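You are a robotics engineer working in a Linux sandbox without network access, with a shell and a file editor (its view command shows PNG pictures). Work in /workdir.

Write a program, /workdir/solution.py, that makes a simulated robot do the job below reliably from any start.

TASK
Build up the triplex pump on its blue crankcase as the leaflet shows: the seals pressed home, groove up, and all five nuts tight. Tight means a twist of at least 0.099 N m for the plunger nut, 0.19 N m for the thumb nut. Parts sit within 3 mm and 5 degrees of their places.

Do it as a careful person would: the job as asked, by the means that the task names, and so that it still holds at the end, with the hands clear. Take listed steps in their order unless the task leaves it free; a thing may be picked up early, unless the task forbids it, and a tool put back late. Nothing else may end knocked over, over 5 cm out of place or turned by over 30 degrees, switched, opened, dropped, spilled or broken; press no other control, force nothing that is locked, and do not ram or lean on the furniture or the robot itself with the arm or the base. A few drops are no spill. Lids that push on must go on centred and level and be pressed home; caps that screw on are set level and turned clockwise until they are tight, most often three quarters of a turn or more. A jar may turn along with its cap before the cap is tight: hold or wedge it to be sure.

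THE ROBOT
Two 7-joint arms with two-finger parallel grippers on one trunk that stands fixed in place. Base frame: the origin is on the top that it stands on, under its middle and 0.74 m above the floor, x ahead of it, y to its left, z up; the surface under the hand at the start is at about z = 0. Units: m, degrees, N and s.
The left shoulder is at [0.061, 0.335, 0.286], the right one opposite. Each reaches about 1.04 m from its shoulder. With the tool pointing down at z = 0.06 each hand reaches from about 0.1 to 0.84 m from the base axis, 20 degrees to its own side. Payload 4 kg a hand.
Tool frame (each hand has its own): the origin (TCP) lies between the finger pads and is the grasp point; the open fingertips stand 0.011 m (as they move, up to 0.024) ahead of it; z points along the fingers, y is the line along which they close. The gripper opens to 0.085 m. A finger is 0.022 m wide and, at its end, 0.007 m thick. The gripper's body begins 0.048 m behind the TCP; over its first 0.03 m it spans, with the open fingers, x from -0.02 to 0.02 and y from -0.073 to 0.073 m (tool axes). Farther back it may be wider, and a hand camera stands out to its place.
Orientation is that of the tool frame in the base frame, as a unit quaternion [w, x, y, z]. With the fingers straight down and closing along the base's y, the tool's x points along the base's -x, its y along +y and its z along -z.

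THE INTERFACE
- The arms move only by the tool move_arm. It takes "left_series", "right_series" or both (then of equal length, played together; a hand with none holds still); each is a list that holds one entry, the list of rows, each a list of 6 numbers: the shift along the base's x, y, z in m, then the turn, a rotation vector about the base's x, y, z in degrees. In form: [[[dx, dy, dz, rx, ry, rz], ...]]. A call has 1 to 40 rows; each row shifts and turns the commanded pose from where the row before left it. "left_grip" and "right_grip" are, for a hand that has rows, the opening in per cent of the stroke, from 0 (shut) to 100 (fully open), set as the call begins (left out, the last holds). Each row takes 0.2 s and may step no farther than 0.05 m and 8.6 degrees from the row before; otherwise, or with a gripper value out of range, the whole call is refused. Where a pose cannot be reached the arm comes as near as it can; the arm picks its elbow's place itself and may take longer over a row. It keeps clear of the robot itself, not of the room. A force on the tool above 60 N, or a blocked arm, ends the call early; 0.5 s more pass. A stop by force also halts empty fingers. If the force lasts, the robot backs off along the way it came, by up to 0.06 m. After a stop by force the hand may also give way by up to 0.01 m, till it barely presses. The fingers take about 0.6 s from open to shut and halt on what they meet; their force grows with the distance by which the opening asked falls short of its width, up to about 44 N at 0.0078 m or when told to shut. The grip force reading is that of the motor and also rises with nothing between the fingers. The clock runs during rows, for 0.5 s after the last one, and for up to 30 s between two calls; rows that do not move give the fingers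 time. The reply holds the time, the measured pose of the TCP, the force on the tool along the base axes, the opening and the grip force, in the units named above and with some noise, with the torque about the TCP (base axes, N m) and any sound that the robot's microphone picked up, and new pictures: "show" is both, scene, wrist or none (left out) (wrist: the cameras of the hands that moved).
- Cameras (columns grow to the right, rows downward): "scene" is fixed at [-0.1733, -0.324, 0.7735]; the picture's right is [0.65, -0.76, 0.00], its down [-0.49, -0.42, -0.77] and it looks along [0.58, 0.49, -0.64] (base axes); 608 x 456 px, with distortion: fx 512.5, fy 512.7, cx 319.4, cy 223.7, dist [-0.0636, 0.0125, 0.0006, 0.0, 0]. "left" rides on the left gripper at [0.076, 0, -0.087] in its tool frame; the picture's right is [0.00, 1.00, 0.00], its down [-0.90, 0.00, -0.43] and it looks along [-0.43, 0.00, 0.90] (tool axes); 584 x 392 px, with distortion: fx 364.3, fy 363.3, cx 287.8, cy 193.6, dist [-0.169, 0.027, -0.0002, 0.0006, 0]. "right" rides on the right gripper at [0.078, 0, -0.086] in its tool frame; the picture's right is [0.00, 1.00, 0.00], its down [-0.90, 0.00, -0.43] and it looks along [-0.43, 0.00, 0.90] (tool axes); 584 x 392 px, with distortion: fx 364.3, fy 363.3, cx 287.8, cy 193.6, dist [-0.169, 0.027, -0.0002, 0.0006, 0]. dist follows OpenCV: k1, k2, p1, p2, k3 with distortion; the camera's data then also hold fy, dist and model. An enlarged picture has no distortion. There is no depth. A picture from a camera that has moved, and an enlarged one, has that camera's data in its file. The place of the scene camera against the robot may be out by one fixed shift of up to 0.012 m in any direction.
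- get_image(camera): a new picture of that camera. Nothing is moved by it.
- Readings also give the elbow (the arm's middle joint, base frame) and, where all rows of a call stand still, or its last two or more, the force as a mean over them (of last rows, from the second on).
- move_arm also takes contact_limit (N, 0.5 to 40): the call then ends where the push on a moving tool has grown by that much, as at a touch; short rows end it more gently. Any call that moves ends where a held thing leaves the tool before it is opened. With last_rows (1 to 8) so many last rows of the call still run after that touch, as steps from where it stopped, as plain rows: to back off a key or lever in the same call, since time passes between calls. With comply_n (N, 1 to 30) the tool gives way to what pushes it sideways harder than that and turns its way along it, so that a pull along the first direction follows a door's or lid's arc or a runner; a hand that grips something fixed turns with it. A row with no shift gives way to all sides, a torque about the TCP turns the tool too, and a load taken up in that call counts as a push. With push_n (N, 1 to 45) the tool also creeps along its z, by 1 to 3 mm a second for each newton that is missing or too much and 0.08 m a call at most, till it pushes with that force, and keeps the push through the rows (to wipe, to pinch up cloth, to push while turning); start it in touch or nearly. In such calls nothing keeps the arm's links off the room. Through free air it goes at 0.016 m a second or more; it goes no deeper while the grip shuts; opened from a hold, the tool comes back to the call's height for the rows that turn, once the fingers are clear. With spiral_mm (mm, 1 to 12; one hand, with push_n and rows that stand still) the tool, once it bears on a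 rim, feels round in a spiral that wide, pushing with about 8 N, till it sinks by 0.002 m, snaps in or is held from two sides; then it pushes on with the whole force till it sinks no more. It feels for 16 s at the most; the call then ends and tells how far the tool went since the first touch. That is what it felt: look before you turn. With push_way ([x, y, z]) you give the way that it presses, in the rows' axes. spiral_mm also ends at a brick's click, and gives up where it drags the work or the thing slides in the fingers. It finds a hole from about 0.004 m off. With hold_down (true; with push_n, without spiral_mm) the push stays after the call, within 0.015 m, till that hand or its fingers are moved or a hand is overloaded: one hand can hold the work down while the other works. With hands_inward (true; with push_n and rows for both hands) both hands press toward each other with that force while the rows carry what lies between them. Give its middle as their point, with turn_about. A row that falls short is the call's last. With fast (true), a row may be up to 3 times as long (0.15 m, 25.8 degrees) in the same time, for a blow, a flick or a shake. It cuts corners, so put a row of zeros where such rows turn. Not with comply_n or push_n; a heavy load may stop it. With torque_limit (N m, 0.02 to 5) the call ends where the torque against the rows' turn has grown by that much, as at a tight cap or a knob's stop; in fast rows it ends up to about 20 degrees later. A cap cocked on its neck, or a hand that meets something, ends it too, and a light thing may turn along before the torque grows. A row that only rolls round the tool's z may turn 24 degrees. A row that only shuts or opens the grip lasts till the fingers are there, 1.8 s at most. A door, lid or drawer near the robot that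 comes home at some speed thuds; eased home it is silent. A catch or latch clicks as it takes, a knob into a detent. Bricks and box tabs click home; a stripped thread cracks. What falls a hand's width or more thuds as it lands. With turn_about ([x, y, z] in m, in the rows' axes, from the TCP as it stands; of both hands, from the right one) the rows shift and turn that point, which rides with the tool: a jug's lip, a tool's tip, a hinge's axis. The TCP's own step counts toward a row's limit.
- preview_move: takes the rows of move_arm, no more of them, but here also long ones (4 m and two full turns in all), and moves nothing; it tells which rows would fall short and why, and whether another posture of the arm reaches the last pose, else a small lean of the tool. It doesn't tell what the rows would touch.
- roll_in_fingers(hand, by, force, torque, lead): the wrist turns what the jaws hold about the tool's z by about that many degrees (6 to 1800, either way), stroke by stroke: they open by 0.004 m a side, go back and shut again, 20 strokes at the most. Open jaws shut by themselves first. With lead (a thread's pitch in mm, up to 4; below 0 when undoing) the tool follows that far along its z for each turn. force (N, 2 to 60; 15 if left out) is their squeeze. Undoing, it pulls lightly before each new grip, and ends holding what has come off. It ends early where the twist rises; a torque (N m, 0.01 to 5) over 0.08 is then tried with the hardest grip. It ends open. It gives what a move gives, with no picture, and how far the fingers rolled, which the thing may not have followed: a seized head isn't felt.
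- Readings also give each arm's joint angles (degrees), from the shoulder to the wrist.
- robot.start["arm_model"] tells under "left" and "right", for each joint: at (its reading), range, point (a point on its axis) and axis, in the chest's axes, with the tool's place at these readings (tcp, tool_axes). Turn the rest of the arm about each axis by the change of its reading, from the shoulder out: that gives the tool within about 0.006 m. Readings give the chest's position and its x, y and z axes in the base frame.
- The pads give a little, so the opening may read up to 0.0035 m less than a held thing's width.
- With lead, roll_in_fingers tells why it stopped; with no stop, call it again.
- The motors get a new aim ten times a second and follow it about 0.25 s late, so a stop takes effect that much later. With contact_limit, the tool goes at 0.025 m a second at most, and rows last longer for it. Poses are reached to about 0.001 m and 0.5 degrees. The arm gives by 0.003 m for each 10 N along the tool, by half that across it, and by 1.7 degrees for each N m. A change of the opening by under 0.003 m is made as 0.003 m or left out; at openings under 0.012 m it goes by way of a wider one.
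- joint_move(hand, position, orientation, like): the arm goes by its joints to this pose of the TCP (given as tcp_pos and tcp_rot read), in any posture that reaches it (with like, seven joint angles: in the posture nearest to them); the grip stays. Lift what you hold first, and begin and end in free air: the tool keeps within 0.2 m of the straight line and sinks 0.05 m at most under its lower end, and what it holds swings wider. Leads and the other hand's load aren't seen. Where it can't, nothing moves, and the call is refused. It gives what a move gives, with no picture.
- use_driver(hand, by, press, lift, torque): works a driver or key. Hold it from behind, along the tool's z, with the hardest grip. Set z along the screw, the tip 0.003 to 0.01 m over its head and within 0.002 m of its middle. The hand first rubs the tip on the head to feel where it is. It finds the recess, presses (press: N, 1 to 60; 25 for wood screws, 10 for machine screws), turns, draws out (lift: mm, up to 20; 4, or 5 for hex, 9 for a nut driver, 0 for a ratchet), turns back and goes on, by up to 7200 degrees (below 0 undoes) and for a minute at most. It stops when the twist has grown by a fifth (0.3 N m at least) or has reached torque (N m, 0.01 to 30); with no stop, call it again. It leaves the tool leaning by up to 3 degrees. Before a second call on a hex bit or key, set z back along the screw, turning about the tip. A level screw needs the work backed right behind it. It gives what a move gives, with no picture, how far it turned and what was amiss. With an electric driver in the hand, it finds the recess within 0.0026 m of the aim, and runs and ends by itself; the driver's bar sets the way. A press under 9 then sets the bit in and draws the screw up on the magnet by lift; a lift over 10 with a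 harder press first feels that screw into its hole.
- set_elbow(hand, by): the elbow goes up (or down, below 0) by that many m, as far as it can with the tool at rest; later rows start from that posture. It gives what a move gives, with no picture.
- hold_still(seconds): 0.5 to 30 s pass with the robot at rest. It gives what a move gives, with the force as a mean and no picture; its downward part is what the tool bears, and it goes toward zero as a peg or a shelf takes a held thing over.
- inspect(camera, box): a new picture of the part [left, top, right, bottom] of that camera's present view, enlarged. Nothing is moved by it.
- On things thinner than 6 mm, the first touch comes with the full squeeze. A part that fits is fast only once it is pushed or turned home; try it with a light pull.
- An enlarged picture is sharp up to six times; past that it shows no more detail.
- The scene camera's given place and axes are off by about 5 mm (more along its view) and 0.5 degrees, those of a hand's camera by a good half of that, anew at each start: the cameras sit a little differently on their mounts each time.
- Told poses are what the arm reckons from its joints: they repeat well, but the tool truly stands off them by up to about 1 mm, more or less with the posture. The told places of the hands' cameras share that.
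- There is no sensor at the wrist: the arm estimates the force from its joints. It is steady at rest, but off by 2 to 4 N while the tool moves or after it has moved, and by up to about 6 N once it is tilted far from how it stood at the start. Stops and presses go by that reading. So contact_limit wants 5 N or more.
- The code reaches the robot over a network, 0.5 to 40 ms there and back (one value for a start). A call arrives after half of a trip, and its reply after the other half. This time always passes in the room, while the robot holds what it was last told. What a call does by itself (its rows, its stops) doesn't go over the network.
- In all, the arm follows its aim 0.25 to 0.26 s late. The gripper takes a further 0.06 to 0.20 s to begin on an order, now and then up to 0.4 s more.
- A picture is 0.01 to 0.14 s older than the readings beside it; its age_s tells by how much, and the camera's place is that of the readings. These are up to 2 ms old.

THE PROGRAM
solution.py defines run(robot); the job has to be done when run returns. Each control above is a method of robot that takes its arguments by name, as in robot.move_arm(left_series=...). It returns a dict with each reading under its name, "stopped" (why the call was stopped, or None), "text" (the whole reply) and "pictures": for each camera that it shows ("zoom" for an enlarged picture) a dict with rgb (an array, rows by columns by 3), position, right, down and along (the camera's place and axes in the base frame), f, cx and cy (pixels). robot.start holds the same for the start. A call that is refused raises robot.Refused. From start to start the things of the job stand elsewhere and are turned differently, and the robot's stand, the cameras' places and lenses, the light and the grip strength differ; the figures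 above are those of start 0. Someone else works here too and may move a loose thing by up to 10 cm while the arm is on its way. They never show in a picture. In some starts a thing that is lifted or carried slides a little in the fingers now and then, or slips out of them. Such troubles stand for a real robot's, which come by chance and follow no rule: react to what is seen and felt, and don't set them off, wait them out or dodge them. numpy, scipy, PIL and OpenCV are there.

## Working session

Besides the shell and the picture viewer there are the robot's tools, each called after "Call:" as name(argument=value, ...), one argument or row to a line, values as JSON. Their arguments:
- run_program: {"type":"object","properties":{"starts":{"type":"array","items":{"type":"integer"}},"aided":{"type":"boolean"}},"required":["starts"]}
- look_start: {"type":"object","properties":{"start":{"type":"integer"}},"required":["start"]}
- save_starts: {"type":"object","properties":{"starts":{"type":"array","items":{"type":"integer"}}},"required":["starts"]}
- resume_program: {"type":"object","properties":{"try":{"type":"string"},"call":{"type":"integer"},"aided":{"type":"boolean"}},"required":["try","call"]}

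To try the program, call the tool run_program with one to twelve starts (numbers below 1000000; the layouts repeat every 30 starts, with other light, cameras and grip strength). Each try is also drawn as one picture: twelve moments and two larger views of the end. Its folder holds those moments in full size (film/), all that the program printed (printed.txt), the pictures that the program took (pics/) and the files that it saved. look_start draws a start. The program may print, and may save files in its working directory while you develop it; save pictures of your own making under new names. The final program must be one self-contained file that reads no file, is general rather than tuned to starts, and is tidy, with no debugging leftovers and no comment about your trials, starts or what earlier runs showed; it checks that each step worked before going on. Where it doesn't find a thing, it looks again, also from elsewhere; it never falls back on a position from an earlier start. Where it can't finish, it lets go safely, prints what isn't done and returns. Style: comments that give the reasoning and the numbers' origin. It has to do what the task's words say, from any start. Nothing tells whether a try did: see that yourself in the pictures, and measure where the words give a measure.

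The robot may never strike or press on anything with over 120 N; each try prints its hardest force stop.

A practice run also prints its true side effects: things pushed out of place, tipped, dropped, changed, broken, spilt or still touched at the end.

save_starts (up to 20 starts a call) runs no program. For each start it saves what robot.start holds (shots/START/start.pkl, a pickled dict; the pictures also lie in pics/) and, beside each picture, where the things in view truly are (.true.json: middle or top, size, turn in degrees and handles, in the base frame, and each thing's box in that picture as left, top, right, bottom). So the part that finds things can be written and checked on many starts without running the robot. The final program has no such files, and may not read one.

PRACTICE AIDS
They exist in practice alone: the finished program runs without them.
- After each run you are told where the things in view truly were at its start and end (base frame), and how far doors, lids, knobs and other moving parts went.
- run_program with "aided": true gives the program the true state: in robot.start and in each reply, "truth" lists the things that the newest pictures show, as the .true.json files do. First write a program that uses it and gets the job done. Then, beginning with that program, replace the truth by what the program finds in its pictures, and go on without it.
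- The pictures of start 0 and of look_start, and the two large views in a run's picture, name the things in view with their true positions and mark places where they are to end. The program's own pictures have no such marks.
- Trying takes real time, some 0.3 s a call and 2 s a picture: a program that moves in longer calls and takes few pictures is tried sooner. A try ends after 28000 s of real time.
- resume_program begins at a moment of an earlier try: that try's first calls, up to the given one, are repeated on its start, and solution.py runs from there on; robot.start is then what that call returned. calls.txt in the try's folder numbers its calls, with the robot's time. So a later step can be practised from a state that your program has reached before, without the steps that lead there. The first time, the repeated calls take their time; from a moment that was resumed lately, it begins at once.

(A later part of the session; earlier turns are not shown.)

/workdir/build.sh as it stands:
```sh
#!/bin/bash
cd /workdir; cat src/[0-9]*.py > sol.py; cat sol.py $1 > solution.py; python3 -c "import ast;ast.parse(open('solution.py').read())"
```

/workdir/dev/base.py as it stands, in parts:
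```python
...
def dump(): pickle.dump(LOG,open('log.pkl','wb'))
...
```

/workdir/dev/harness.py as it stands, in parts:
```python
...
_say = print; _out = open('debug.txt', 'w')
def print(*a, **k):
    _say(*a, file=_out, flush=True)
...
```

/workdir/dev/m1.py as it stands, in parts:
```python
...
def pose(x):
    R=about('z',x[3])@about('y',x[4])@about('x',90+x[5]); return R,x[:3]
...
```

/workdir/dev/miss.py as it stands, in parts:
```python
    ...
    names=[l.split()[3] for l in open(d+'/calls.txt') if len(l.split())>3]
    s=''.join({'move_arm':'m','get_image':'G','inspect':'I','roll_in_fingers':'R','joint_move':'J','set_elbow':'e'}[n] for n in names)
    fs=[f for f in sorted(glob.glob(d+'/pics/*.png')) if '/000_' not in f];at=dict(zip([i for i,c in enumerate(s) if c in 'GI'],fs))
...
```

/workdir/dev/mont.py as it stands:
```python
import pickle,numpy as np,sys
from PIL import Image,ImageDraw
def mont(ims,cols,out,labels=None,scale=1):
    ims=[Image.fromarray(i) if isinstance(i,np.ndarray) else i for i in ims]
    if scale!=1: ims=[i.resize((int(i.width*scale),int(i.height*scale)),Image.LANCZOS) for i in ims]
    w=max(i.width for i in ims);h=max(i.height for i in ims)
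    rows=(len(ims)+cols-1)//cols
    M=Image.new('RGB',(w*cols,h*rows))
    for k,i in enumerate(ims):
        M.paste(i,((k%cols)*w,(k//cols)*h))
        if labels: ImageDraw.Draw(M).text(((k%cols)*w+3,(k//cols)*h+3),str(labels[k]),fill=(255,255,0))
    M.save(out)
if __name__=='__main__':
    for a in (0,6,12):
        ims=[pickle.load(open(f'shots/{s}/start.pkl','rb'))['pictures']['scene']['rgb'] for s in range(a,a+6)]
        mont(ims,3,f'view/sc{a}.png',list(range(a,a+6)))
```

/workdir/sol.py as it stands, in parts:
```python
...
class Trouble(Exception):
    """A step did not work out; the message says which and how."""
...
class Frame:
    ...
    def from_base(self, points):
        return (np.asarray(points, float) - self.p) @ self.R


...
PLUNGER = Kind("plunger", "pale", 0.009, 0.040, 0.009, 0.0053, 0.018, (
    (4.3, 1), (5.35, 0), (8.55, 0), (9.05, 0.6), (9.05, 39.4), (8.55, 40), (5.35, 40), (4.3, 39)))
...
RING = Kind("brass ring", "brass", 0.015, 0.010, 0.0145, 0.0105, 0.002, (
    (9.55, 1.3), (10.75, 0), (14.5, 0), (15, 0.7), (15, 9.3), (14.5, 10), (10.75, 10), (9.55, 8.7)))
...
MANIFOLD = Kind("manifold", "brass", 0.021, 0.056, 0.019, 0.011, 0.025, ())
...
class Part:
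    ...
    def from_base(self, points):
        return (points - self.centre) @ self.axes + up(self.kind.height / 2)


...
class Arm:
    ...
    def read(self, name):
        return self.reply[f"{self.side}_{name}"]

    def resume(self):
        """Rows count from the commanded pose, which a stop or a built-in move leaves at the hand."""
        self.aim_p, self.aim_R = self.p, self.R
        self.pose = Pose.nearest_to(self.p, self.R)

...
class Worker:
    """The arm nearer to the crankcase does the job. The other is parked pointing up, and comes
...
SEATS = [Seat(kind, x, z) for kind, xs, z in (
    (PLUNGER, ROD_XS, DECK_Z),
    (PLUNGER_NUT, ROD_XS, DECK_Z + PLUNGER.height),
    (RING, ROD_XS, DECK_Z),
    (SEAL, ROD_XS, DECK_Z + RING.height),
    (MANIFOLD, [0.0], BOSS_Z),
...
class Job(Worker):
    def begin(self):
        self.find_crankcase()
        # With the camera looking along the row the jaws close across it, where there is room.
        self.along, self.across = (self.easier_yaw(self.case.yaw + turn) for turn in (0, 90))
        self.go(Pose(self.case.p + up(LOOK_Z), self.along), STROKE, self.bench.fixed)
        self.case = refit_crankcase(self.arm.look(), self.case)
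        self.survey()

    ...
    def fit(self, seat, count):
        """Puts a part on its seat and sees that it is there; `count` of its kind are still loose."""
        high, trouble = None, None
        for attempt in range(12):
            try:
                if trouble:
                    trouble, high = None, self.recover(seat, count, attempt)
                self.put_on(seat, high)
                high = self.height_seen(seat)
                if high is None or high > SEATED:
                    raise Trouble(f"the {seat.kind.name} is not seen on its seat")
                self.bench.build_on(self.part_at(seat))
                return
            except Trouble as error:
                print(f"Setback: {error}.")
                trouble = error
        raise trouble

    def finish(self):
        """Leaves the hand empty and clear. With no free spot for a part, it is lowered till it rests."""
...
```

View /workdir/view/a.png

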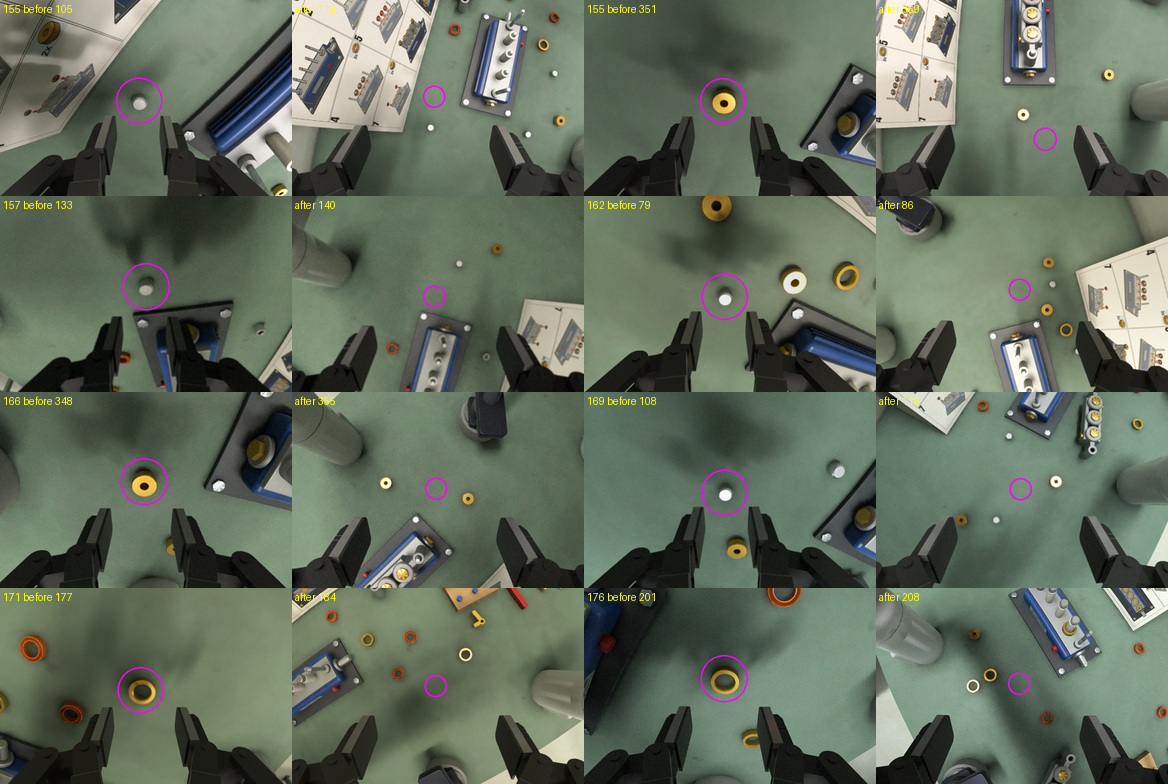

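Call:
run_program(
  starts=[180,181,182,183,184,186,188,190,193,196,201,203],
)

```text
start 180: the program ran to its end; ended at 1656 s after 375 calls; force stops 0; side effects: none; picture: runs/042_start180/film.png
truly, at the start (base frame, m): ceramic plunger middle [0.279, 0.363, 0.02], turned 40.0 degrees; brass ring middle [0.251, -0.075, 0.005], turned 85.0 degrees; ceramic plunger middle [0.233, 0.307, 0.02], turned -107.0 degrees; brass ring middle [0.231, 0.149, 0.005], turned 119.0 degrees; ceramic plunger middle [0.386, 0.409, 0.02], turned -109.0 degrees; brass ring middle [0.479, 0.114, 0.005], turned 120.0 degrees; pump manifold middle [0.419, -0.087, 0.028], turned 81.0 degrees; plunger nut middle [0.368, 0.367, 0.007], turned 133.0 degrees; plunger seal middle [0.304, -0.054, 0.005], turned 49.0 degrees; plunger nut middle [0.299, 0.431, 0.007], turned 80.0 degrees; plunger seal middle [0.491, 0.198, 0.005], turned -47.0 degrees; plunger nut middle [0.479, 0.311, 0.007], turned -132.0 degrees; plunger seal middle [0.343, -0.185, 0.005], turned -57.0 degrees; thumb nut middle [0.472, 0.45, 0.007], turned -107.0 degrees; push pin middle [0.347, -0.235, 0.016], turned -90.0 degrees; leaflet middle [0.629, 0.17, 0.133], turned -90.0 degrees
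truly, at the end (base frame, m): brass ring middle [0.36, 0.129, 0.053], turned 125.0 degrees; brass ring middle [0.361, 0.21, 0.053], turned 90.0 degrees; brass ring middle [0.36, 0.17, 0.053], turned 70.0 degrees; pump manifold middle [0.361, 0.17, 0.086], turned 90.0 degrees; thumb nut middle [0.36, 0.092, 0.116], turned 120.0 degrees; thumb nut middle [0.36, 0.248, 0.116], turned -60.0 degrees; leaflet middle [0.629, 0.17, 0.133], turned -90.0 degrees
Setback: the manifold is not where it was seen.
The pump is built.

start 181: the program ran to its end; ended at 1947 s after 405 calls; force stops 0; side effects: none; picture: runs/042_start181/film.png
truly, at the start (base frame, m): ceramic plunger middle [0.434, 0.381, 0.02], turned -117.0 degrees; brass ring middle [0.182, 0.397, 0.005], turned -101.0 degrees; ceramic plunger middle [0.283, 0.336, 0.02], turned 23.0 degrees; brass ring middle [0.254, 0.231, 0.005], turned -124.0 degrees; ceramic plunger middle [0.194, 0.24, 0.02], turned -52.0 degrees; brass ring middle [0.224, -0.098, 0.005], turned 126.0 degrees; pump manifold middle [0.412, 0.039, 0.028], turned -87.0 degrees; plunger nut middle [0.389, 0.636, 0.007], turned -75.0 degrees; plunger seal middle [0.479, 0.146, 0.005], turned -93.0 degrees; plunger nut middle [0.479, 0.429, 0.007], turned -104.0 degrees; plunger seal middle [0.133, 0.071, 0.005], turned 179.0 degrees; plunger nut middle [0.28, 0.556, 0.007], turned -12.0 degrees; plunger seal middle [0.476, -0.036, 0.005], turned -159.0 degrees; thumb nut middle [0.352, 0.583, 0.007], turned -96.0 degrees; thumb nut middle [0.462, 0.257, 0.007], turned -70.0 degrees; leaflet middle [0.616, 0.287, 0.133], turned -87.0 degrees
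truly, at the end (base frame, m): brass ring middle [0.361, 0.27, 0.053], turned 137.0 degrees; brass ring middle [0.36, 0.309, 0.053], turned -164.0 degrees; brass ring middle [0.361, 0.229, 0.053], turned 106.0 degrees; pump manifold middle [0.36, 0.27, 0.086], turned -90.0 degrees; thumb nut middle [0.36, 0.192, 0.116], turned 117.0 degrees; thumb nut middle [0.36, 0.348, 0.116], turned -177.0 degrees; leaflet middle [0.616, 0.287, 0.133], turned -87.0 degrees
The pump is built.

start 182: the program ran to its end; ended at 1787 s after 424 calls; force stops 0; side effects: none; picture: runs/042_start182/film.png
truly, at the start (base frame, m): ceramic plunger middle [0.202, 0.291, 0.02], turned 4.0 degrees; brass ring middle [0.147, 0.388, 0.005], turned 155.0 degrees; ceramic plunger middle [0.188, 0.457, 0.02], turned -116.0 degrees; brass ring middle [0.391, -0.034, 0.005], turned -47.0 degrees; ceramic plunger middle [0.282, 0.43, 0.02], turned -1.0 degrees; brass ring middle [0.122, 0.021, 0.005], turned -131.0 degrees; pump manifold middle [0.33, 0.046, 0.028], turned -177.0 degrees; plunger nut middle [0.416, 0.325, 0.007], turned -96.0 degrees; plunger seal middle [0.392, 0.438, 0.005], turned 106.0 degrees; plunger nut middle [0.209, 0.369, 0.007], turned 57.0 degrees; plunger seal middle [0.207, 0.067, 0.005], turned 67.0 degrees; plunger nut middle [0.406, 0.622, 0.007], turned 161.0 degrees; plunger seal middle [0.114, 0.186, 0.005], turned 104.0 degrees; thumb nut middle [0.271, 0.52, 0.007], turned -94.0 degrees; leaflet middle [0.576, 0.284, 0.133], turned -90.0 degrees; push pin middle [0.297, -0.135, 0.016], turned -90.0 degrees
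truly, at the end (base frame, m): brass ring middle [0.311, 0.309, 0.053], turned -4.0 degrees; brass ring middle [0.31, 0.23, 0.053], turned -16.0 degrees; brass ring middle [0.311, 0.27, 0.053], turned 160.0 degrees; pump manifold middle [0.31, 0.27, 0.086], turned 90.0 degrees; thumb nut middle [0.31, 0.348, 0.116], turned 142.0 degrees; thumb nut middle [0.31, 0.192, 0.116], turned 115.0 degrees
Setback: the fingers did not close on the plunger nut.
The pump is built.

start 183: the program ran to its end; ended at 1740 s after 402 calls; force stops 0; side effects: none; picture: runs/042_start183/film.png
truly, at the start (base frame, m): ceramic plunger middle [0.252, 0.379, 0.02], turned 130.0 degrees; brass ring middle [0.515, -0.043, 0.005], turned 34.0 degrees; ceramic plunger middle [0.432, 0.257, 0.02], turned 31.0 degrees; brass ring middle [0.322, 0.017, 0.005], turned 119.0 degrees; ceramic plunger middle [0.466, 0.455, 0.02], turned 15.0 degrees; brass ring middle [0.227, -0.063, 0.005], turned 98.0 degrees; pump manifold middle [0.44, -0.02, 0.028], turned -90.0 degrees; plunger nut middle [0.254, 0.27, 0.007], turned -13.0 degrees; plunger seal middle [0.25, 0.079, 0.005], turned 144.0 degrees; plunger nut middle [0.16, 0.36, 0.007], turned -37.0 degrees; plunger seal middle [0.225, 0.191, 0.005], turned -178.0 degrees; plunger nut middle [0.4, 0.441, 0.007], turned -97.0 degrees; plunger seal middle [0.476, 0.221, 0.005], turned -172.0 degrees; thumb nut middle [0.437, 0.391, 0.007], turned -89.0 degrees; thumb nut middle [0.13, 0.408, 0.007], turned -76.0 degrees; push pin middle [0.347, -0.185, 0.016], turned -90.0 degrees
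truly, at the end (base frame, m): brass ring middle [0.36, 0.259, 0.053], turned -56.0 degrees; brass ring middle [0.361, 0.179, 0.053], turned 78.0 degrees; brass ring middle [0.36, 0.22, 0.053], turned 77.0 degrees; pump manifold middle [0.36, 0.22, 0.086], turned -90.0 degrees; thumb nut middle [0.36, 0.142, 0.116], turned -81.0 degrees; thumb nut middle [0.36, 0.298, 0.116], turned 124.0 degrees; leaflet middle [0.629, 0.22, 0.133], turned -90.0 degrees
Setback: the part slipped from the fingers.
The pump is built.

start 184: the program ran to its end; ended at 1621 s after 356 calls; force stops 0; side effects: none; picture: runs/042_start184/film.png
truly, at the start (base frame, m): ceramic plunger middle [0.171, -0.36, 0.02], turned -25.0 degrees; brass ring middle [0.598, -0.273, 0.005], turned -108.0 degrees; ceramic plunger middle [0.269, -0.155, 0.02], turned 111.0 degrees; brass ring middle [0.477, -0.517, 0.005], turned -90.0 degrees; ceramic plunger middle [0.299, 0.056, 0.02], turned -75.0 degrees; brass ring middle [0.215, -0.319, 0.005], turned 0.0 degrees; pump manifold middle [0.676, -0.395, 0.028], turned -49.0 degrees; plunger nut middle [0.35, -0.464, 0.007], turned -121.0 degrees; plunger seal middle [0.293, -0.353, 0.005], turned 113.0 degrees; plunger nut middle [0.294, -0.08, 0.007], turned 130.0 degrees; plunger seal middle [0.426, -0.459, 0.005], turned -59.0 degrees; plunger nut middle [0.35, -0.363, 0.007], turned 173.0 degrees; plunger seal middle [0.448, -0.133, 0.005], turned -32.0 degrees; thumb nut middle [0.034, -0.163, 0.007], turned -20.0 degrees; thumb nut middle [0.195, 0.071, 0.007], turned -156.0 degrees; leaflet middle [0.607, -0.072, 0.133], turned -45.0 degrees
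truly, at the end (base frame, m): brass ring middle [0.417, -0.261, 0.053], turned -133.0 degrees; brass ring middle [0.446, -0.29, 0.053], turned -116.0 degrees; pump manifold middle [0.417, -0.261, 0.086], turned -45.0 degrees; plunger seal middle [0.417, -0.262, 0.062], turned -96.0 degrees; thumb nut middle [0.362, -0.206, 0.116], turned -108.0 degrees; thumb nut middle [0.472, -0.317, 0.116], turned 67.0 degrees; leaflet middle [0.607, -0.072, 0.133], turned -45.0 degrees
The pump is built.

start 186: the program ran to its end; ended at 2002 s after 367 calls; force stops 0; side effects: none; picture: runs/042_start186/film.png
truly, at the start (base frame, m): ceramic plunger middle [0.457, 0.219, 0.02], turned 1.0 degrees; brass ring middle [0.227, 0.054, 0.005], turned 129.0 degrees; ceramic plunger middle [0.499, 0.245, 0.02], turned -170.0 degrees; brass ring middle [0.289, -0.097, 0.005], turned 163.0 degrees; ceramic plunger middle [0.305, 0.53, 0.02], turned -20.0 degrees; brass ring middle [0.359, -0.071, 0.005], turned 45.0 degrees; pump manifold middle [0.541, -0.085, 0.028], turned 0.0 degrees; plunger nut middle [0.481, 0.008, 0.007], turned -69.0 degrees; plunger seal middle [0.468, 0.341, 0.005], turned 124.0 degrees; plunger nut middle [0.141, 0.267, 0.007], turned -24.0 degrees; plunger seal middle [0.182, 0.182, 0.005], turned -41.0 degrees; plunger nut middle [0.159, 0.449, 0.007], turned 66.0 degrees; plunger seal middle [0.391, -0.174, 0.005], turned 172.0 degrees; thumb nut middle [0.296, 0.446, 0.007], turned -94.0 degrees; thumb nut middle [0.397, 0.365, 0.007], turned 135.0 degrees; trigger spring middle [0.387, -0.275, 0.025], turned -90.0 degrees
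truly, at the end (base frame, m): brass ring middle [0.36, 0.129, 0.053], turned 99.0 degrees; brass ring middle [0.361, 0.209, 0.053], turned 133.0 degrees; brass ring middle [0.36, 0.17, 0.053], turned 15.0 degrees; pump manifold middle [0.361, 0.17, 0.086], turned 90.0 degrees; thumb nut middle [0.36, 0.248, 0.116], turned 127.0 degrees; thumb nut middle [0.36, 0.092, 0.116], turned 19.0 degrees; leaflet middle [0.629, 0.17, 0.133], turned -90.0 degrees
The pump is built.

start 188: the program ran to its end; ended at 1604 s after 333 calls; force stops 0; side effects: none; picture: runs/042_start188/film.png
truly, at the start (base frame, m): ceramic plunger middle [0.566, -0.35, 0.02], turned 115.0 degrees; brass ring middle [0.722, -0.368, 0.005], turned 17.0 degrees; ceramic plunger middle [0.306, -0.026, 0.02], turned 39.0 degrees; brass ring middle [0.275, -0.393, 0.005], turned -131.0 degrees; ceramic plunger middle [0.311, -0.233, 0.02], turned 116.0 degrees; brass ring middle [0.384, -0.37, 0.005], turned -165.0 degrees; pump manifold middle [0.524, -0.139, 0.028], turned -60.0 degrees; plunger nut middle [0.248, -0.221, 0.007], turned 13.0 degrees; plunger seal middle [0.698, -0.415, 0.005], turned -135.0 degrees; plunger nut middle [0.398, -0.006, 0.007], turned -118.0 degrees; plunger seal middle [0.609, -0.459, 0.005], turned 14.0 degrees; plunger nut middle [0.375, 0.126, 0.007], turned -137.0 degrees; plunger seal middle [0.495, -0.346, 0.005], turned -46.0 degrees; thumb nut middle [0.225, -0.088, 0.007], turned -154.0 degrees; thumb nut middle [0.356, -0.277, 0.007], turned 48.0 degrees; leaflet middle [0.607, -0.001, 0.133], turned -45.0 degrees
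truly, at the end (base frame, m): ceramic plunger middle [0.389, -0.163, 0.068], turned 62.0 degrees; brass ring middle [0.418, -0.191, 0.053], turned -90.0 degrees; ceramic plunger middle [0.445, -0.219, 0.068], turned -56.0 degrees; brass ring middle [0.389, -0.163, 0.053], turned -154.0 degrees; ceramic plunger middle [0.418, -0.191, 0.068], turned 51.0 degrees; brass ring middle [0.446, -0.219, 0.053], turned 159.0 degrees; pump manifold middle [0.417, -0.191, 0.086], turned -45.0 degrees; plunger seal middle [0.389, -0.163, 0.062], turned -120.0 degrees; plunger nut middle [0.445, -0.219, 0.094], turned -178.0 degrees; plunger seal middle [0.417, -0.191, 0.062], turned -22.0 degrees; plunger nut middle [0.417, -0.191, 0.094], turned 14.0 degrees; plunger seal middle [0.445, -0.219, 0.062], turned -40.0 degrees; thumb nut middle [0.472, -0.246, 0.116], turned 73.0 degrees; thumb nut middle [0.362, -0.136, 0.116], turned 111.0 degrees; leaflet middle [0.607, -0.001, 0.133], turned -45.0 degrees
The pump is built.

start 190: the program ran to its end; ended at 1899 s after 398 calls; force stops 0; side effects: none; picture: runs/042_start190/film.png
truly, at the start (base frame, m): ceramic plunger middle [0.259, 0.234, 0.02], turned -33.0 degrees; brass ring middle [0.476, 0.094, 0.005], turned 57.0 degrees; ceramic plunger middle [0.425, 0.412, 0.02], turned -137.0 degrees; brass ring middle [0.267, 0.312, 0.005], turned 49.0 degrees; ceramic plunger middle [0.179, 0.217, 0.02], turned -121.0 degrees; brass ring middle [0.47, 0.152, 0.005], turned -36.0 degrees; pump manifold middle [0.482, -0.12, 0.028], turned -177.0 degrees; plunger nut middle [0.19, 0.365, 0.007], turned 52.0 degrees; plunger seal middle [0.347, 0.022, 0.005], turned -13.0 degrees; plunger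 nut middle [0.433, 0.488, 0.007], turned -26.0 degrees; plunger seal middle [0.398, 0.052, 0.005], turned -8.0 degrees; plunger nut middle [0.238, 0.379, 0.007], turned 3.0 degrees; plunger seal middle [0.24, 0.044, 0.005], turned 154.0 degrees; thumb nut middle [0.325, 0.448, 0.007], turned 93.0 degrees; thumb nut middle [0.283, 0.378, 0.007], turned 124.0 degrees; push pin middle [0.347, -0.185, 0.016], turned -90.0 degrees
truly, at the end (base frame, m): brass ring middle [0.361, 0.18, 0.053], turned 17.0 degrees; brass ring middle [0.361, 0.26, 0.053], turned -53.0 degrees; brass ring middle [0.361, 0.22, 0.053], turned -97.0 degrees; pump manifold middle [0.36, 0.22, 0.086], turned 90.0 degrees; thumb nut middle [0.36, 0.142, 0.116], turned -35.0 degrees; thumb nut middle [0.36, 0.298, 0.116], turned -5.0 degrees; leaflet middle [0.629, 0.22, 0.133], turned -90.0 degrees
The pump is built.

start 193: the program ran to its end; ended at 2091 s after 402 calls; force stops 0; side effects: none; picture: runs/042_start193/film.png
truly, at the start (base frame, m): ceramic plunger middle [0.307, 0.43, 0.02], turned -74.0 degrees; brass ring middle [0.415, -0.073, 0.005], turned 53.0 degrees; ceramic plunger middle [0.248, 0.513, 0.02], turned 127.0 degrees; brass ring middle [0.167, -0.037, 0.005], turned 33.0 degrees; ceramic plunger middle [0.169, 0.287, 0.02], turned -39.0 degrees; brass ring middle [0.463, 0.097, 0.005], turned -82.0 degrees; pump manifold middle [0.46, 0.273, 0.028], turned 102.0 degrees; plunger nut middle [0.207, 0.087, 0.007], turned 28.0 degrees; plunger seal middle [0.49, 0.025, 0.005], turned 101.0 degrees; plunger nut middle [0.217, 0.242, 0.007], turned 174.0 degrees; plunger seal middle [0.554, -0.081, 0.005], turned -56.0 degrees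; plunger nut middle [0.412, 0.515, 0.007], turned 29.0 degrees; plunger seal middle [0.276, 0.19, 0.005], turned -11.0 degrees; thumb nut middle [0.478, 0.522, 0.007], turned 73.0 degrees; thumb nut middle [0.157, 0.408, 0.007], turned -125.0 degrees; push pin middle [0.347, -0.185, 0.016], turned -90.0 degrees
truly, at the end (base frame, m): brass ring middle [0.361, 0.259, 0.053], turned 13.0 degrees; brass ring middle [0.361, 0.219, 0.053], turned -8.0 degrees; brass ring middle [0.361, 0.179, 0.053], turned -140.0 degrees; pump manifold middle [0.36, 0.22, 0.086], turned 90.0 degrees; thumb nut middle [0.36, 0.142, 0.116], turned -62.0 degrees; thumb nut middle [0.36, 0.298, 0.116], turned 87.0 degrees; leaflet middle [0.629, 0.22, 0.133], turned -90.0 degrees
The pump is built.

start 196: the program ran to its end; ended at 1804 s after 430 calls; force stops 0; side effects: none; picture: runs/042_start196/film.png
truly, at the start (base frame, m): ceramic plunger middle [-0.004, -0.182, 0.02], turned -106.0 degrees; brass ring middle [0.28, -0.415, 0.005], turned -140.0 degrees; ceramic plunger middle [0.024, -0.115, 0.02], turned 176.0 degrees; brass ring middle [0.244, -0.23, 0.005], turned -40.0 degrees; ceramic plunger middle [0.43, -0.101, 0.02], turned -86.0 degrees; brass ring middle [0.551, -0.42, 0.005], turned -139.0 degrees; pump manifold middle [0.709, -0.265, 0.028], turned -115.0 degrees; plunger nut middle [0.149, 0.029, 0.007], turned 69.0 degrees; plunger seal middle [0.488, -0.305, 0.005], turned 167.0 degrees; plunger nut middle [0.323, -0.389, 0.007], turned 127.0 degrees; plunger seal middle [0.496, -0.183, 0.005], turned -108.0 degrees; plunger nut middle [0.364, -0.063, 0.007], turned -150.0 degrees; plunger seal middle [0.413, -0.588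, 0.005], turned 140.0 degrees; thumb nut middle [0.151, -0.219, 0.007], turned -37.0 degrees; leaflet middle [0.552, -0.025, 0.133], turned -45.0 degrees; safety catch middle [0.594, -0.535, 0.01], turned -45.0 degrees
truly, at the end (base frame, m): ceramic plunger middle [0.347, -0.191, 0.068], turned 149.0 degrees; brass ring middle [0.347, -0.191, 0.053], turned -177.0 degrees; ceramic plunger middle [0.319, -0.162, 0.068], turned 111.0 degrees; brass ring middle [0.319, -0.162, 0.053], turned -165.0 degrees; ceramic plunger middle [0.375, -0.219, 0.068], turned -132.0 degrees; pump manifold middle [0.346, -0.19, 0.086], turned 135.0 degrees; plunger seal middle [0.375, -0.219, 0.062], turned 121.0 degrees; thumb nut middle [0.402, -0.246, 0.116], turned -118.0 degrees; thumb nut middle [0.291, -0.136, 0.116], turned -173.0 degrees; leaflet middle [0.552, -0.025, 0.133], turned -45.0 degrees
Setback: there is no way to the crankcase.
The pump is built.

start 201: the program ran to its end; ended at 1509 s after 541 calls; force stops 0; side effects: none; picture: runs/042_start201/film.png
truly, at the start (base frame, m): ceramic plunger middle [0.481, 0.149, 0.02], turned 19.0 degrees; brass ring middle [0.203, -0.092, 0.005], turned -72.0 degrees; ceramic plunger middle [0.192, 0.264, 0.02], turned -55.0 degrees; brass ring middle [0.377, -0.01, 0.005], turned -57.0 degrees; ceramic plunger middle [0.329, 0.3, 0.02], turned 66.0 degrees; brass ring middle [0.192, 0.108, 0.005], turned -76.0 degrees; pump manifold middle [0.529, -0.11, 0.028], turned 164.0 degrees; plunger nut middle [0.267, 0.109, 0.007], turned 26.0 degrees; plunger seal middle [0.477, 0.041, 0.005], turned 105.0 degrees; plunger nut middle [0.381, 0.348, 0.007], turned 174.0 degrees;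 plunger seal middle [0.33, -0.1, 0.005], turned -21.0 degrees; plunger nut middle [0.392, 0.398, 0.007], turned -103.0 degrees; plunger seal middle [0.273, -0.033, 0.005], turned 114.0 degrees; thumb nut middle [0.466, 0.395, 0.007], turned 122.0 degrees; thumb nut middle [0.268, 0.532, 0.007], turned 132.0 degrees; leaflet middle [0.629, 0.17, 0.133], turned -90.0 degrees
truly, at the end (base frame, m): ceramic plunger middle [0.36, 0.13, 0.068], turned -44.0 degrees; brass ring middle [0.203, -0.092, 0.005], turned -72.0 degrees; brass ring middle [0.377, -0.01, 0.005], turned -57.0 degrees; brass ring middle [0.192, 0.108, 0.005], turned -76.0 degrees; pump manifold middle [0.529, -0.11, 0.028], turned 164.0 degrees; plunger seal middle [0.477, 0.041, 0.005], turned 105.0 degrees; plunger seal middle [0.33, -0.1, 0.005], turned -21.0 degrees; plunger seal middle [0.273, -0.033, 0.005], turned 114.0 degrees; trigger spring middle [0.387, -0.275, 0.025], turned -90.0 degrees; push pin middle [0.347, -0.315, 0.016], turned -90.0 degrees; push pin middle [0.347, -0.275, 0.016], turned -90.0 degrees; gun valve middle [0.377, -0.355, 0.01], turned -90.0 degrees; parts block middle [0.365, -0.275, 0.011], turned -90.0 degrees; push pin middle [0.347, -0.235, 0.016], turned -90.0 degrees; trigger middle [0.332, -0.365, 0.01], turned -90.0 degrees; safety catch middle [0.292, -0.248, 0.01], turned -90.0 degrees
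Setback: the part slipped from the fingers.
Setback: no plunger nut is found where it can be gripped.
Setback: no plunger nut is found where it can be gripped.
Setback: the plunger nut is not where it was seen.
Setback: no plunger nut is found where it can be gripped.
Setback: the plunger nut is not where it was seen.
Setback: the plunger nut is not where it was seen.
Setback: no plunger nut is found where it can be gripped.
Setback: the plunger nut is not where it was seen.
Setback: no plunger nut is found where it can be gripped.
Setback: no plunger nut is found where it can be gripped.
Setback: no plunger nut is found where it can be gripped.
Setback: the plunger nut is not where it was seen.
Stopped: the plunger nut is not where it was seen. Not fitted: plunger nut, brass ring, brass ring, brass ring, seal, seal, seal, manifold, thumb nut, thumb nut.

start 203: the program ran to its end; ended at 1987 s after 392 calls; force stops 0; side effects: none; picture: runs/042_start203/film.png
truly, at the start (base frame, m): ceramic plunger middle [0.472, 0.234, 0.02], turned -31.0 degrees; brass ring middle [0.206, 0.343, 0.005], turned -112.0 degrees; ceramic plunger middle [0.244, 0.24, 0.02], turned -161.0 degrees; brass ring middle [0.24, -0.077, 0.005], turned -78.0 degrees; ceramic plunger middle [0.256, 0.308, 0.02], turned 54.0 degrees; brass ring middle [0.469, 0.17, 0.005], turned -74.0 degrees; pump manifold middle [0.423, -0.06, 0.028], turned -99.0 degrees; plunger nut middle [0.347, 0.451, 0.007], turned -15.0 degrees; plunger seal middle [0.546, -0.076, 0.005], turned -135.0 degrees; plunger nut middle [0.321, 0.394, 0.007], turned -69.0 degrees; plunger seal middle [0.166, 0.183, 0.005], turned -161.0 degrees; plunger nut middle [0.496, 0.489, 0.007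], turned -76.0 degrees; plunger seal middle [0.261, 0.083, 0.005], turned 83.0 degrees; thumb nut middle [0.35, 0.335, 0.007], turned 107.0 degrees; thumb nut middle [0.449, 0.372, 0.007], turned 4.0 degrees; leaflet middle [0.62, 0.202, 0.133], turned -93.0 degrees
truly, at the end (base frame, m): brass ring middle [0.361, 0.21, 0.053], turned 137.0 degrees; brass ring middle [0.36, 0.129, 0.053], turned -99.0 degrees; brass ring middle [0.361, 0.169, 0.053], turned 166.0 degrees; pump manifold middle [0.36, 0.17, 0.086], turned -90.0 degrees; thumb nut middle [0.36, 0.248, 0.116], turned -92.0 degrees; thumb nut middle [0.36, 0.092, 0.116], turned -115.0 degrees; leaflet middle [0.62, 0.202, 0.133], turned -93.0 degrees
Setback: the fingers did not close on the plunger nut.
The pump is built.
```

```bash
cd /workdir; d=runs/042_start201; cat $d/calls.txt | awk '{print $4}' | tr '\n' ' ' | sed 's/move_arm/m/g;s/get_image/G/g;s/inspect/I/g;s/roll_in_fingers/R/g;s/joint_move/J/g;s/set_elbow/e/g;s/ //g'; echo; ls $d/pics | grep png | tr '\n' ' ' | sed 's/.png//g;s/_left/L/g;s/_zoom/z/g;s/_right/R/g'; ls $d/film
```

```text
mmJmmJGmGmGmGmGmJmGmGmGmGmGmGmGmGImmmmGImmmmGImGImmmmmmmmmGImmmmGImmmmGImGImmmmGImmmmGImGImmmmGImmmRmRmRmRmRmRmRmmGImGImmmmmmmGImGmGImmmmGImmmRmRmRmRmRmRmRmemGImmmGImGmJmGmGmGGIemJmGGImGGImGmGmGmGemJmGGImGGImmGmGGImGmGmGmGmGmGmGGImmGImmGmGGImGmGGImGmGGImGemGmGmGGImGmmGmemJmGmGmGGIemGGImGmGGImGGImGmGGIemJmGmGmGGImJmGmGmGmGGImGImmGmGmGGImGGImGmGGImGGImJmmJJmGmGmGImmGmGemJmGGImGmGmGGImGmGmGmGmmGmGemGGImGGImGImmGmGmGGImGGImGGImGmGGImGmGmGGImGmGmGmGmmGmGmGGImGmGGImGmGmGmGmGmGmGGImmGmGmGGImGGImGGImGmGGImGGImGmGGImmGemGmGmGmGmGmmGmGmJmmJJmGIm
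000L 000R 000_scene 009L 011L 014L 016L 019L 025L 027L 030L 032L 035L 037L 040L 042L 043z 050L 051z 058L 059z 061L 062z 075L 076z 083L 084z 090L 091z 094L 095z 101L 102z 108L 109z 112L 113z 119L 120z 146L 147z 149L 150z 158L 159z 161L 164L 165z 170L 171z 196L 197z 201L 202z 204L 209L 211L 213L 214L 215z 220L 221L 222z 224L 225L 226z 228L 230L 233L 235L 240L 241L 242z 244L 245L 246z 249L 251L 252L 253z 255L 258L 260L 262L 264L 266L 268L 269L 270z 273L 274z 277L 279L 280L 281z 283L 285L 286L 287z 290L 292L 293L 294z 296L 299L 301L 303L 304L 305z 307L 310L 317L 319L 321L 322L 323z 326L 327L 328z 330L 332L 333L 334z 336L 337L 338z 340L 342L 343L 344z 350L 352L 354L 355L 356z 360L 362L 364L 366L 367L 368z 370L 371z 374L 376L 378L 379L 380z 383L 384L 385z 387L 389L 390L 391z 393L 394L 395z 403R 405R 407R 408z 411R 413R 419R 420R 421z 423R 425R 427R 428R 429z 431R 433R 435R 437R 440R 442R 445R 446R 447z 449R 450R 451z 453R 454z 457R 459R 461R 462R 463z 465R 466R 467z 470R 471R 472z 474R 476R 477R 478z 480R 482R 484R 485R 486z 488R 490R 492R 494R 497R 499R 501R 502R 503z 505R 507R 508R 509z 512R 514R 516R 518R 520R 522R 524R 525R 526z 529R 531R 533R 534R 535z 537R 538R 539z 541R 542R 543z 545R 547R 548R 549z 551R 552R 553z 555R 557R 558R 559z 562R 565R 568R 570R 572R 574R 577R 579R 587L 588z 00_0s.png
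01_33s.png
02_77s.png
03_106s.png
04_133s.png
05_170s.png
06_407s.png
07_527s.png
08_772s.png
09_957s.png
10_1315s.png
11_1509s.png
```

View /workdir/runs/042_start201/film.png

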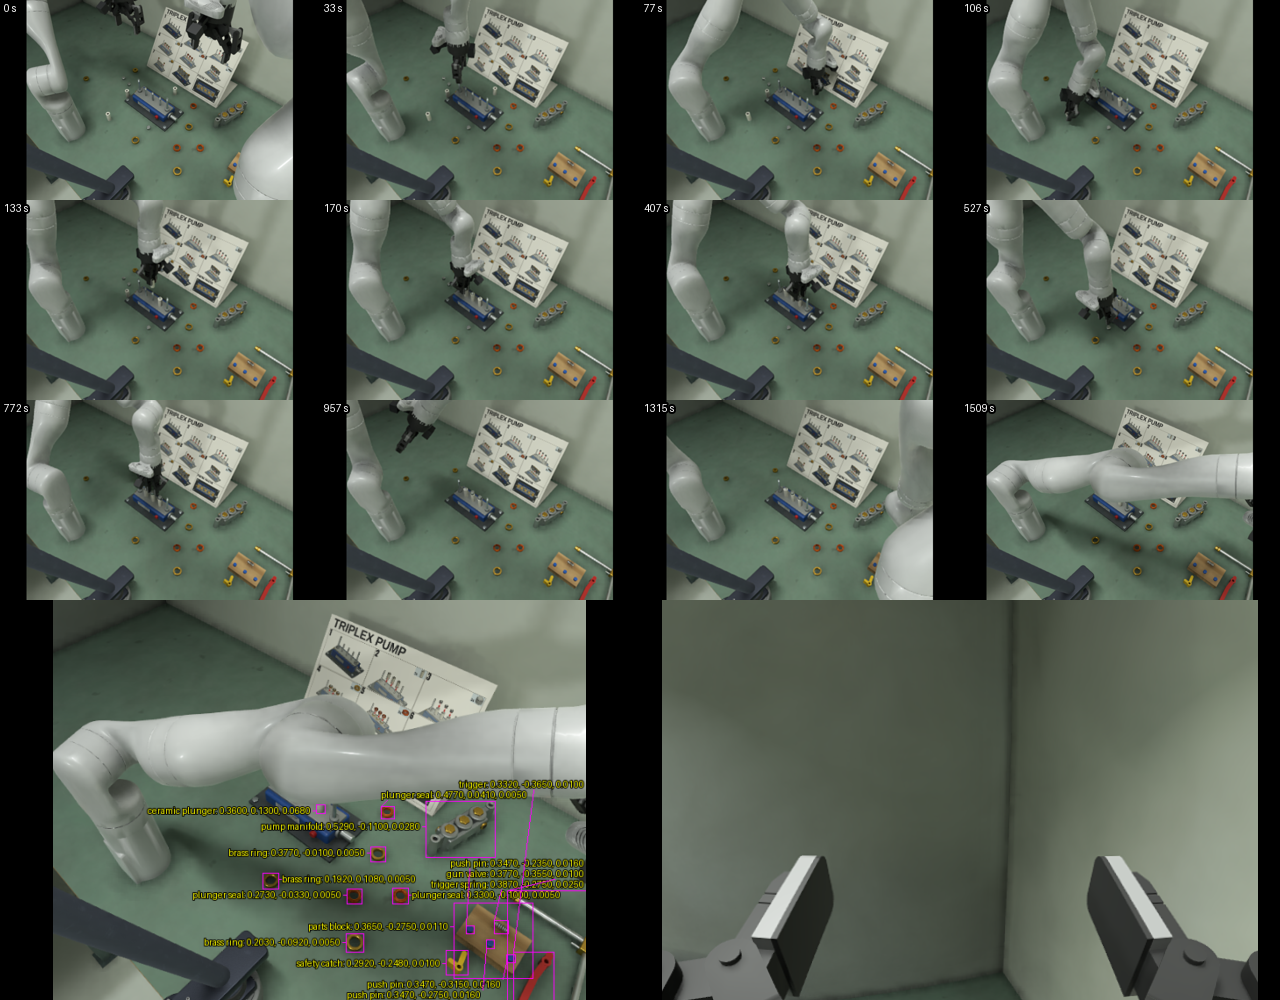

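```bash
cd /workdir; cat > dev/pics.py <<'E'
import sys,glob;sys.path[:0]=['.','dev']
from mont import *
d,cols,scale=sys.argv[1],int(sys.argv[2]),float(sys.argv[3])
mont([Image.open(glob.glob(f'runs/{d}/pics/{int(k):03d}_*.png')[0]).convert('RGB') for k in sys.argv[4:]],cols,'view/a.png',sys.argv[4:],scale)
E
python3 dev/pics.py 042_start201 2 1 149 158 161 204; sed -n 116,130p runs/042_start201/calls.txt
```

```text
116 494.5 s inspect
117 498.2 s move_arm
118 498.2 s get_image
119 498.3 s inspect
120 503.2 s move_arm
121 504.3 s move_arm
122 505.6 s move_arm
123 508.4 s move_arm
124 509.5 s move_arm
125 510.3 s move_arm
126 513.2 s move_arm
127 513.2 s get_image
128 513.2 s inspect
129 517.4 s move_arm
130 517.4 s get_image
```

View /workdir/view/a.png

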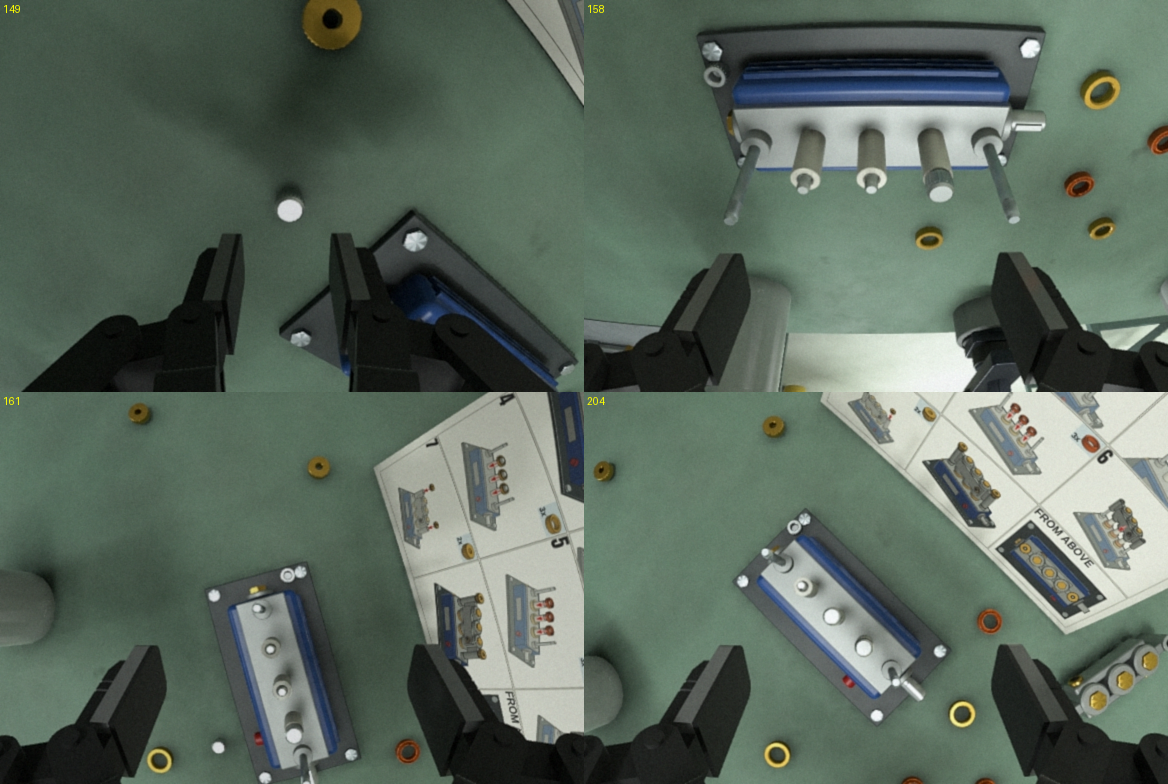

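```bash
cd /workdir
cat > dev/drop.py <<'E'

# ---- practice-only test: lets parts go in mid-carry, skips the screwing
import random as _random
_TRUE = {'plunger': 'ceramic plunger', 'plunger nut': 'plunger nut', 'brass ring': 'brass ring', 'seal': 'plunger seal', 'thumb nut': 'thumb nut', 'manifold': 'pump manifold'}
_S = dict(fuse=None, drops=0, job=None, total=0)
_follow, _grip = Arm.follow, Worker.grip
def _f(self, poses, opening=None, **options):
    job = _S['job']
    if _S['fuse'] is not None and opening is None and not options and job.hold:
        if _S['fuse'] < len(poses):
            k, _S['fuse'] = _S['fuse'], None
            if k: _follow(self, poses[:k])
            _follow(self, poses[k:k + 2], job.hold.width + 0.008); self.resume()
            _S['drops'] += 1; _S['total'] += 1
            print('DROP', job.hold.kind.name, 'call', len(SPY.log) - 1, job.case.from_base(self.p).round(3))
            raise Trouble('let go')
        _S['fuse'] -= len(poses)
    elif options: _S['fuse'] = None
    return _follow(self, poses, opening, **options)
def _g(self, part, pose):
    _S['fuse'] = None
    _grip(self, part, pose)
    print('GRIP', part.kind.name, part.tip, self.case.from_base(part.place).round(3), 'lean', round(pose.lean), self.arm.side)
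    if not _S['drops'] and self.case.from_base(part.place)[2] < 0.003: _S['fuse'] = _S['rng'].randint(*FUSE)
Arm.follow, Worker.grip = _f, _g
Job.screw = lambda self, seat, high: None
SEATED = 0.0105
FUSE = (3, 15)
def _run(robot):
    job = _S['job'] = Job(robot); _S['rng'] = _random.Random(str(robot.start['left_tcp_pos']) + str(_time.time()))
    job.begin(); to_do = list(SEATS); lost = []
    print('case', job.arm.side, job.case.p, job.case.yaw, job.arm.mount * 1000)
    while to_do:
        seat = to_do[0]; job.bench.kinds = {s.kind for s in to_do}; _S['drops'] = 0; print('SEAT', seat.kind.name, seat.x, 'call', len(SPY.log) - 1)
        _pickle.dump((job.case.p, job.case.yaw, job.main.side, job.arm.side, job.main.mount, job.spare.mount, job.bench.known,
                      [(p.kind.name, p.place, p.yaw, p.tip, p.score) for p in job.bench.parts], [tuple(p.place) + (p.kind.name,) for p in job.bench.built]),
                     open(f'state{len(SPY.log) - 1}.pkl', 'wb'))
        try: job.fit(seat, sum(s.kind is seat.kind for s in to_do))
        except Trouble as e:
            print('LOST', seat.kind.name, e); lost.append(seat.kind.name); job.finish()
            if seat.kind is MANIFOLD: break
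            to_do = to_do[:1] + [s for s in to_do[1:] if s.x != seat.x or s.kind is MANIFOLD or seat.kind not in (PLUNGER, RING)]
        del to_do[0]
    job.finish(); _say(_S['total'], 'drops; lost', lost)
E
./build.sh; cat sol.py dev/harness.py dev/drop.py | sed 's/for attempt in range(12):/for attempt in range(6):/' > solution.py; python3 -c "import ast;ast.parse(open('solution.py').read())"
```

```text
(no output)
```

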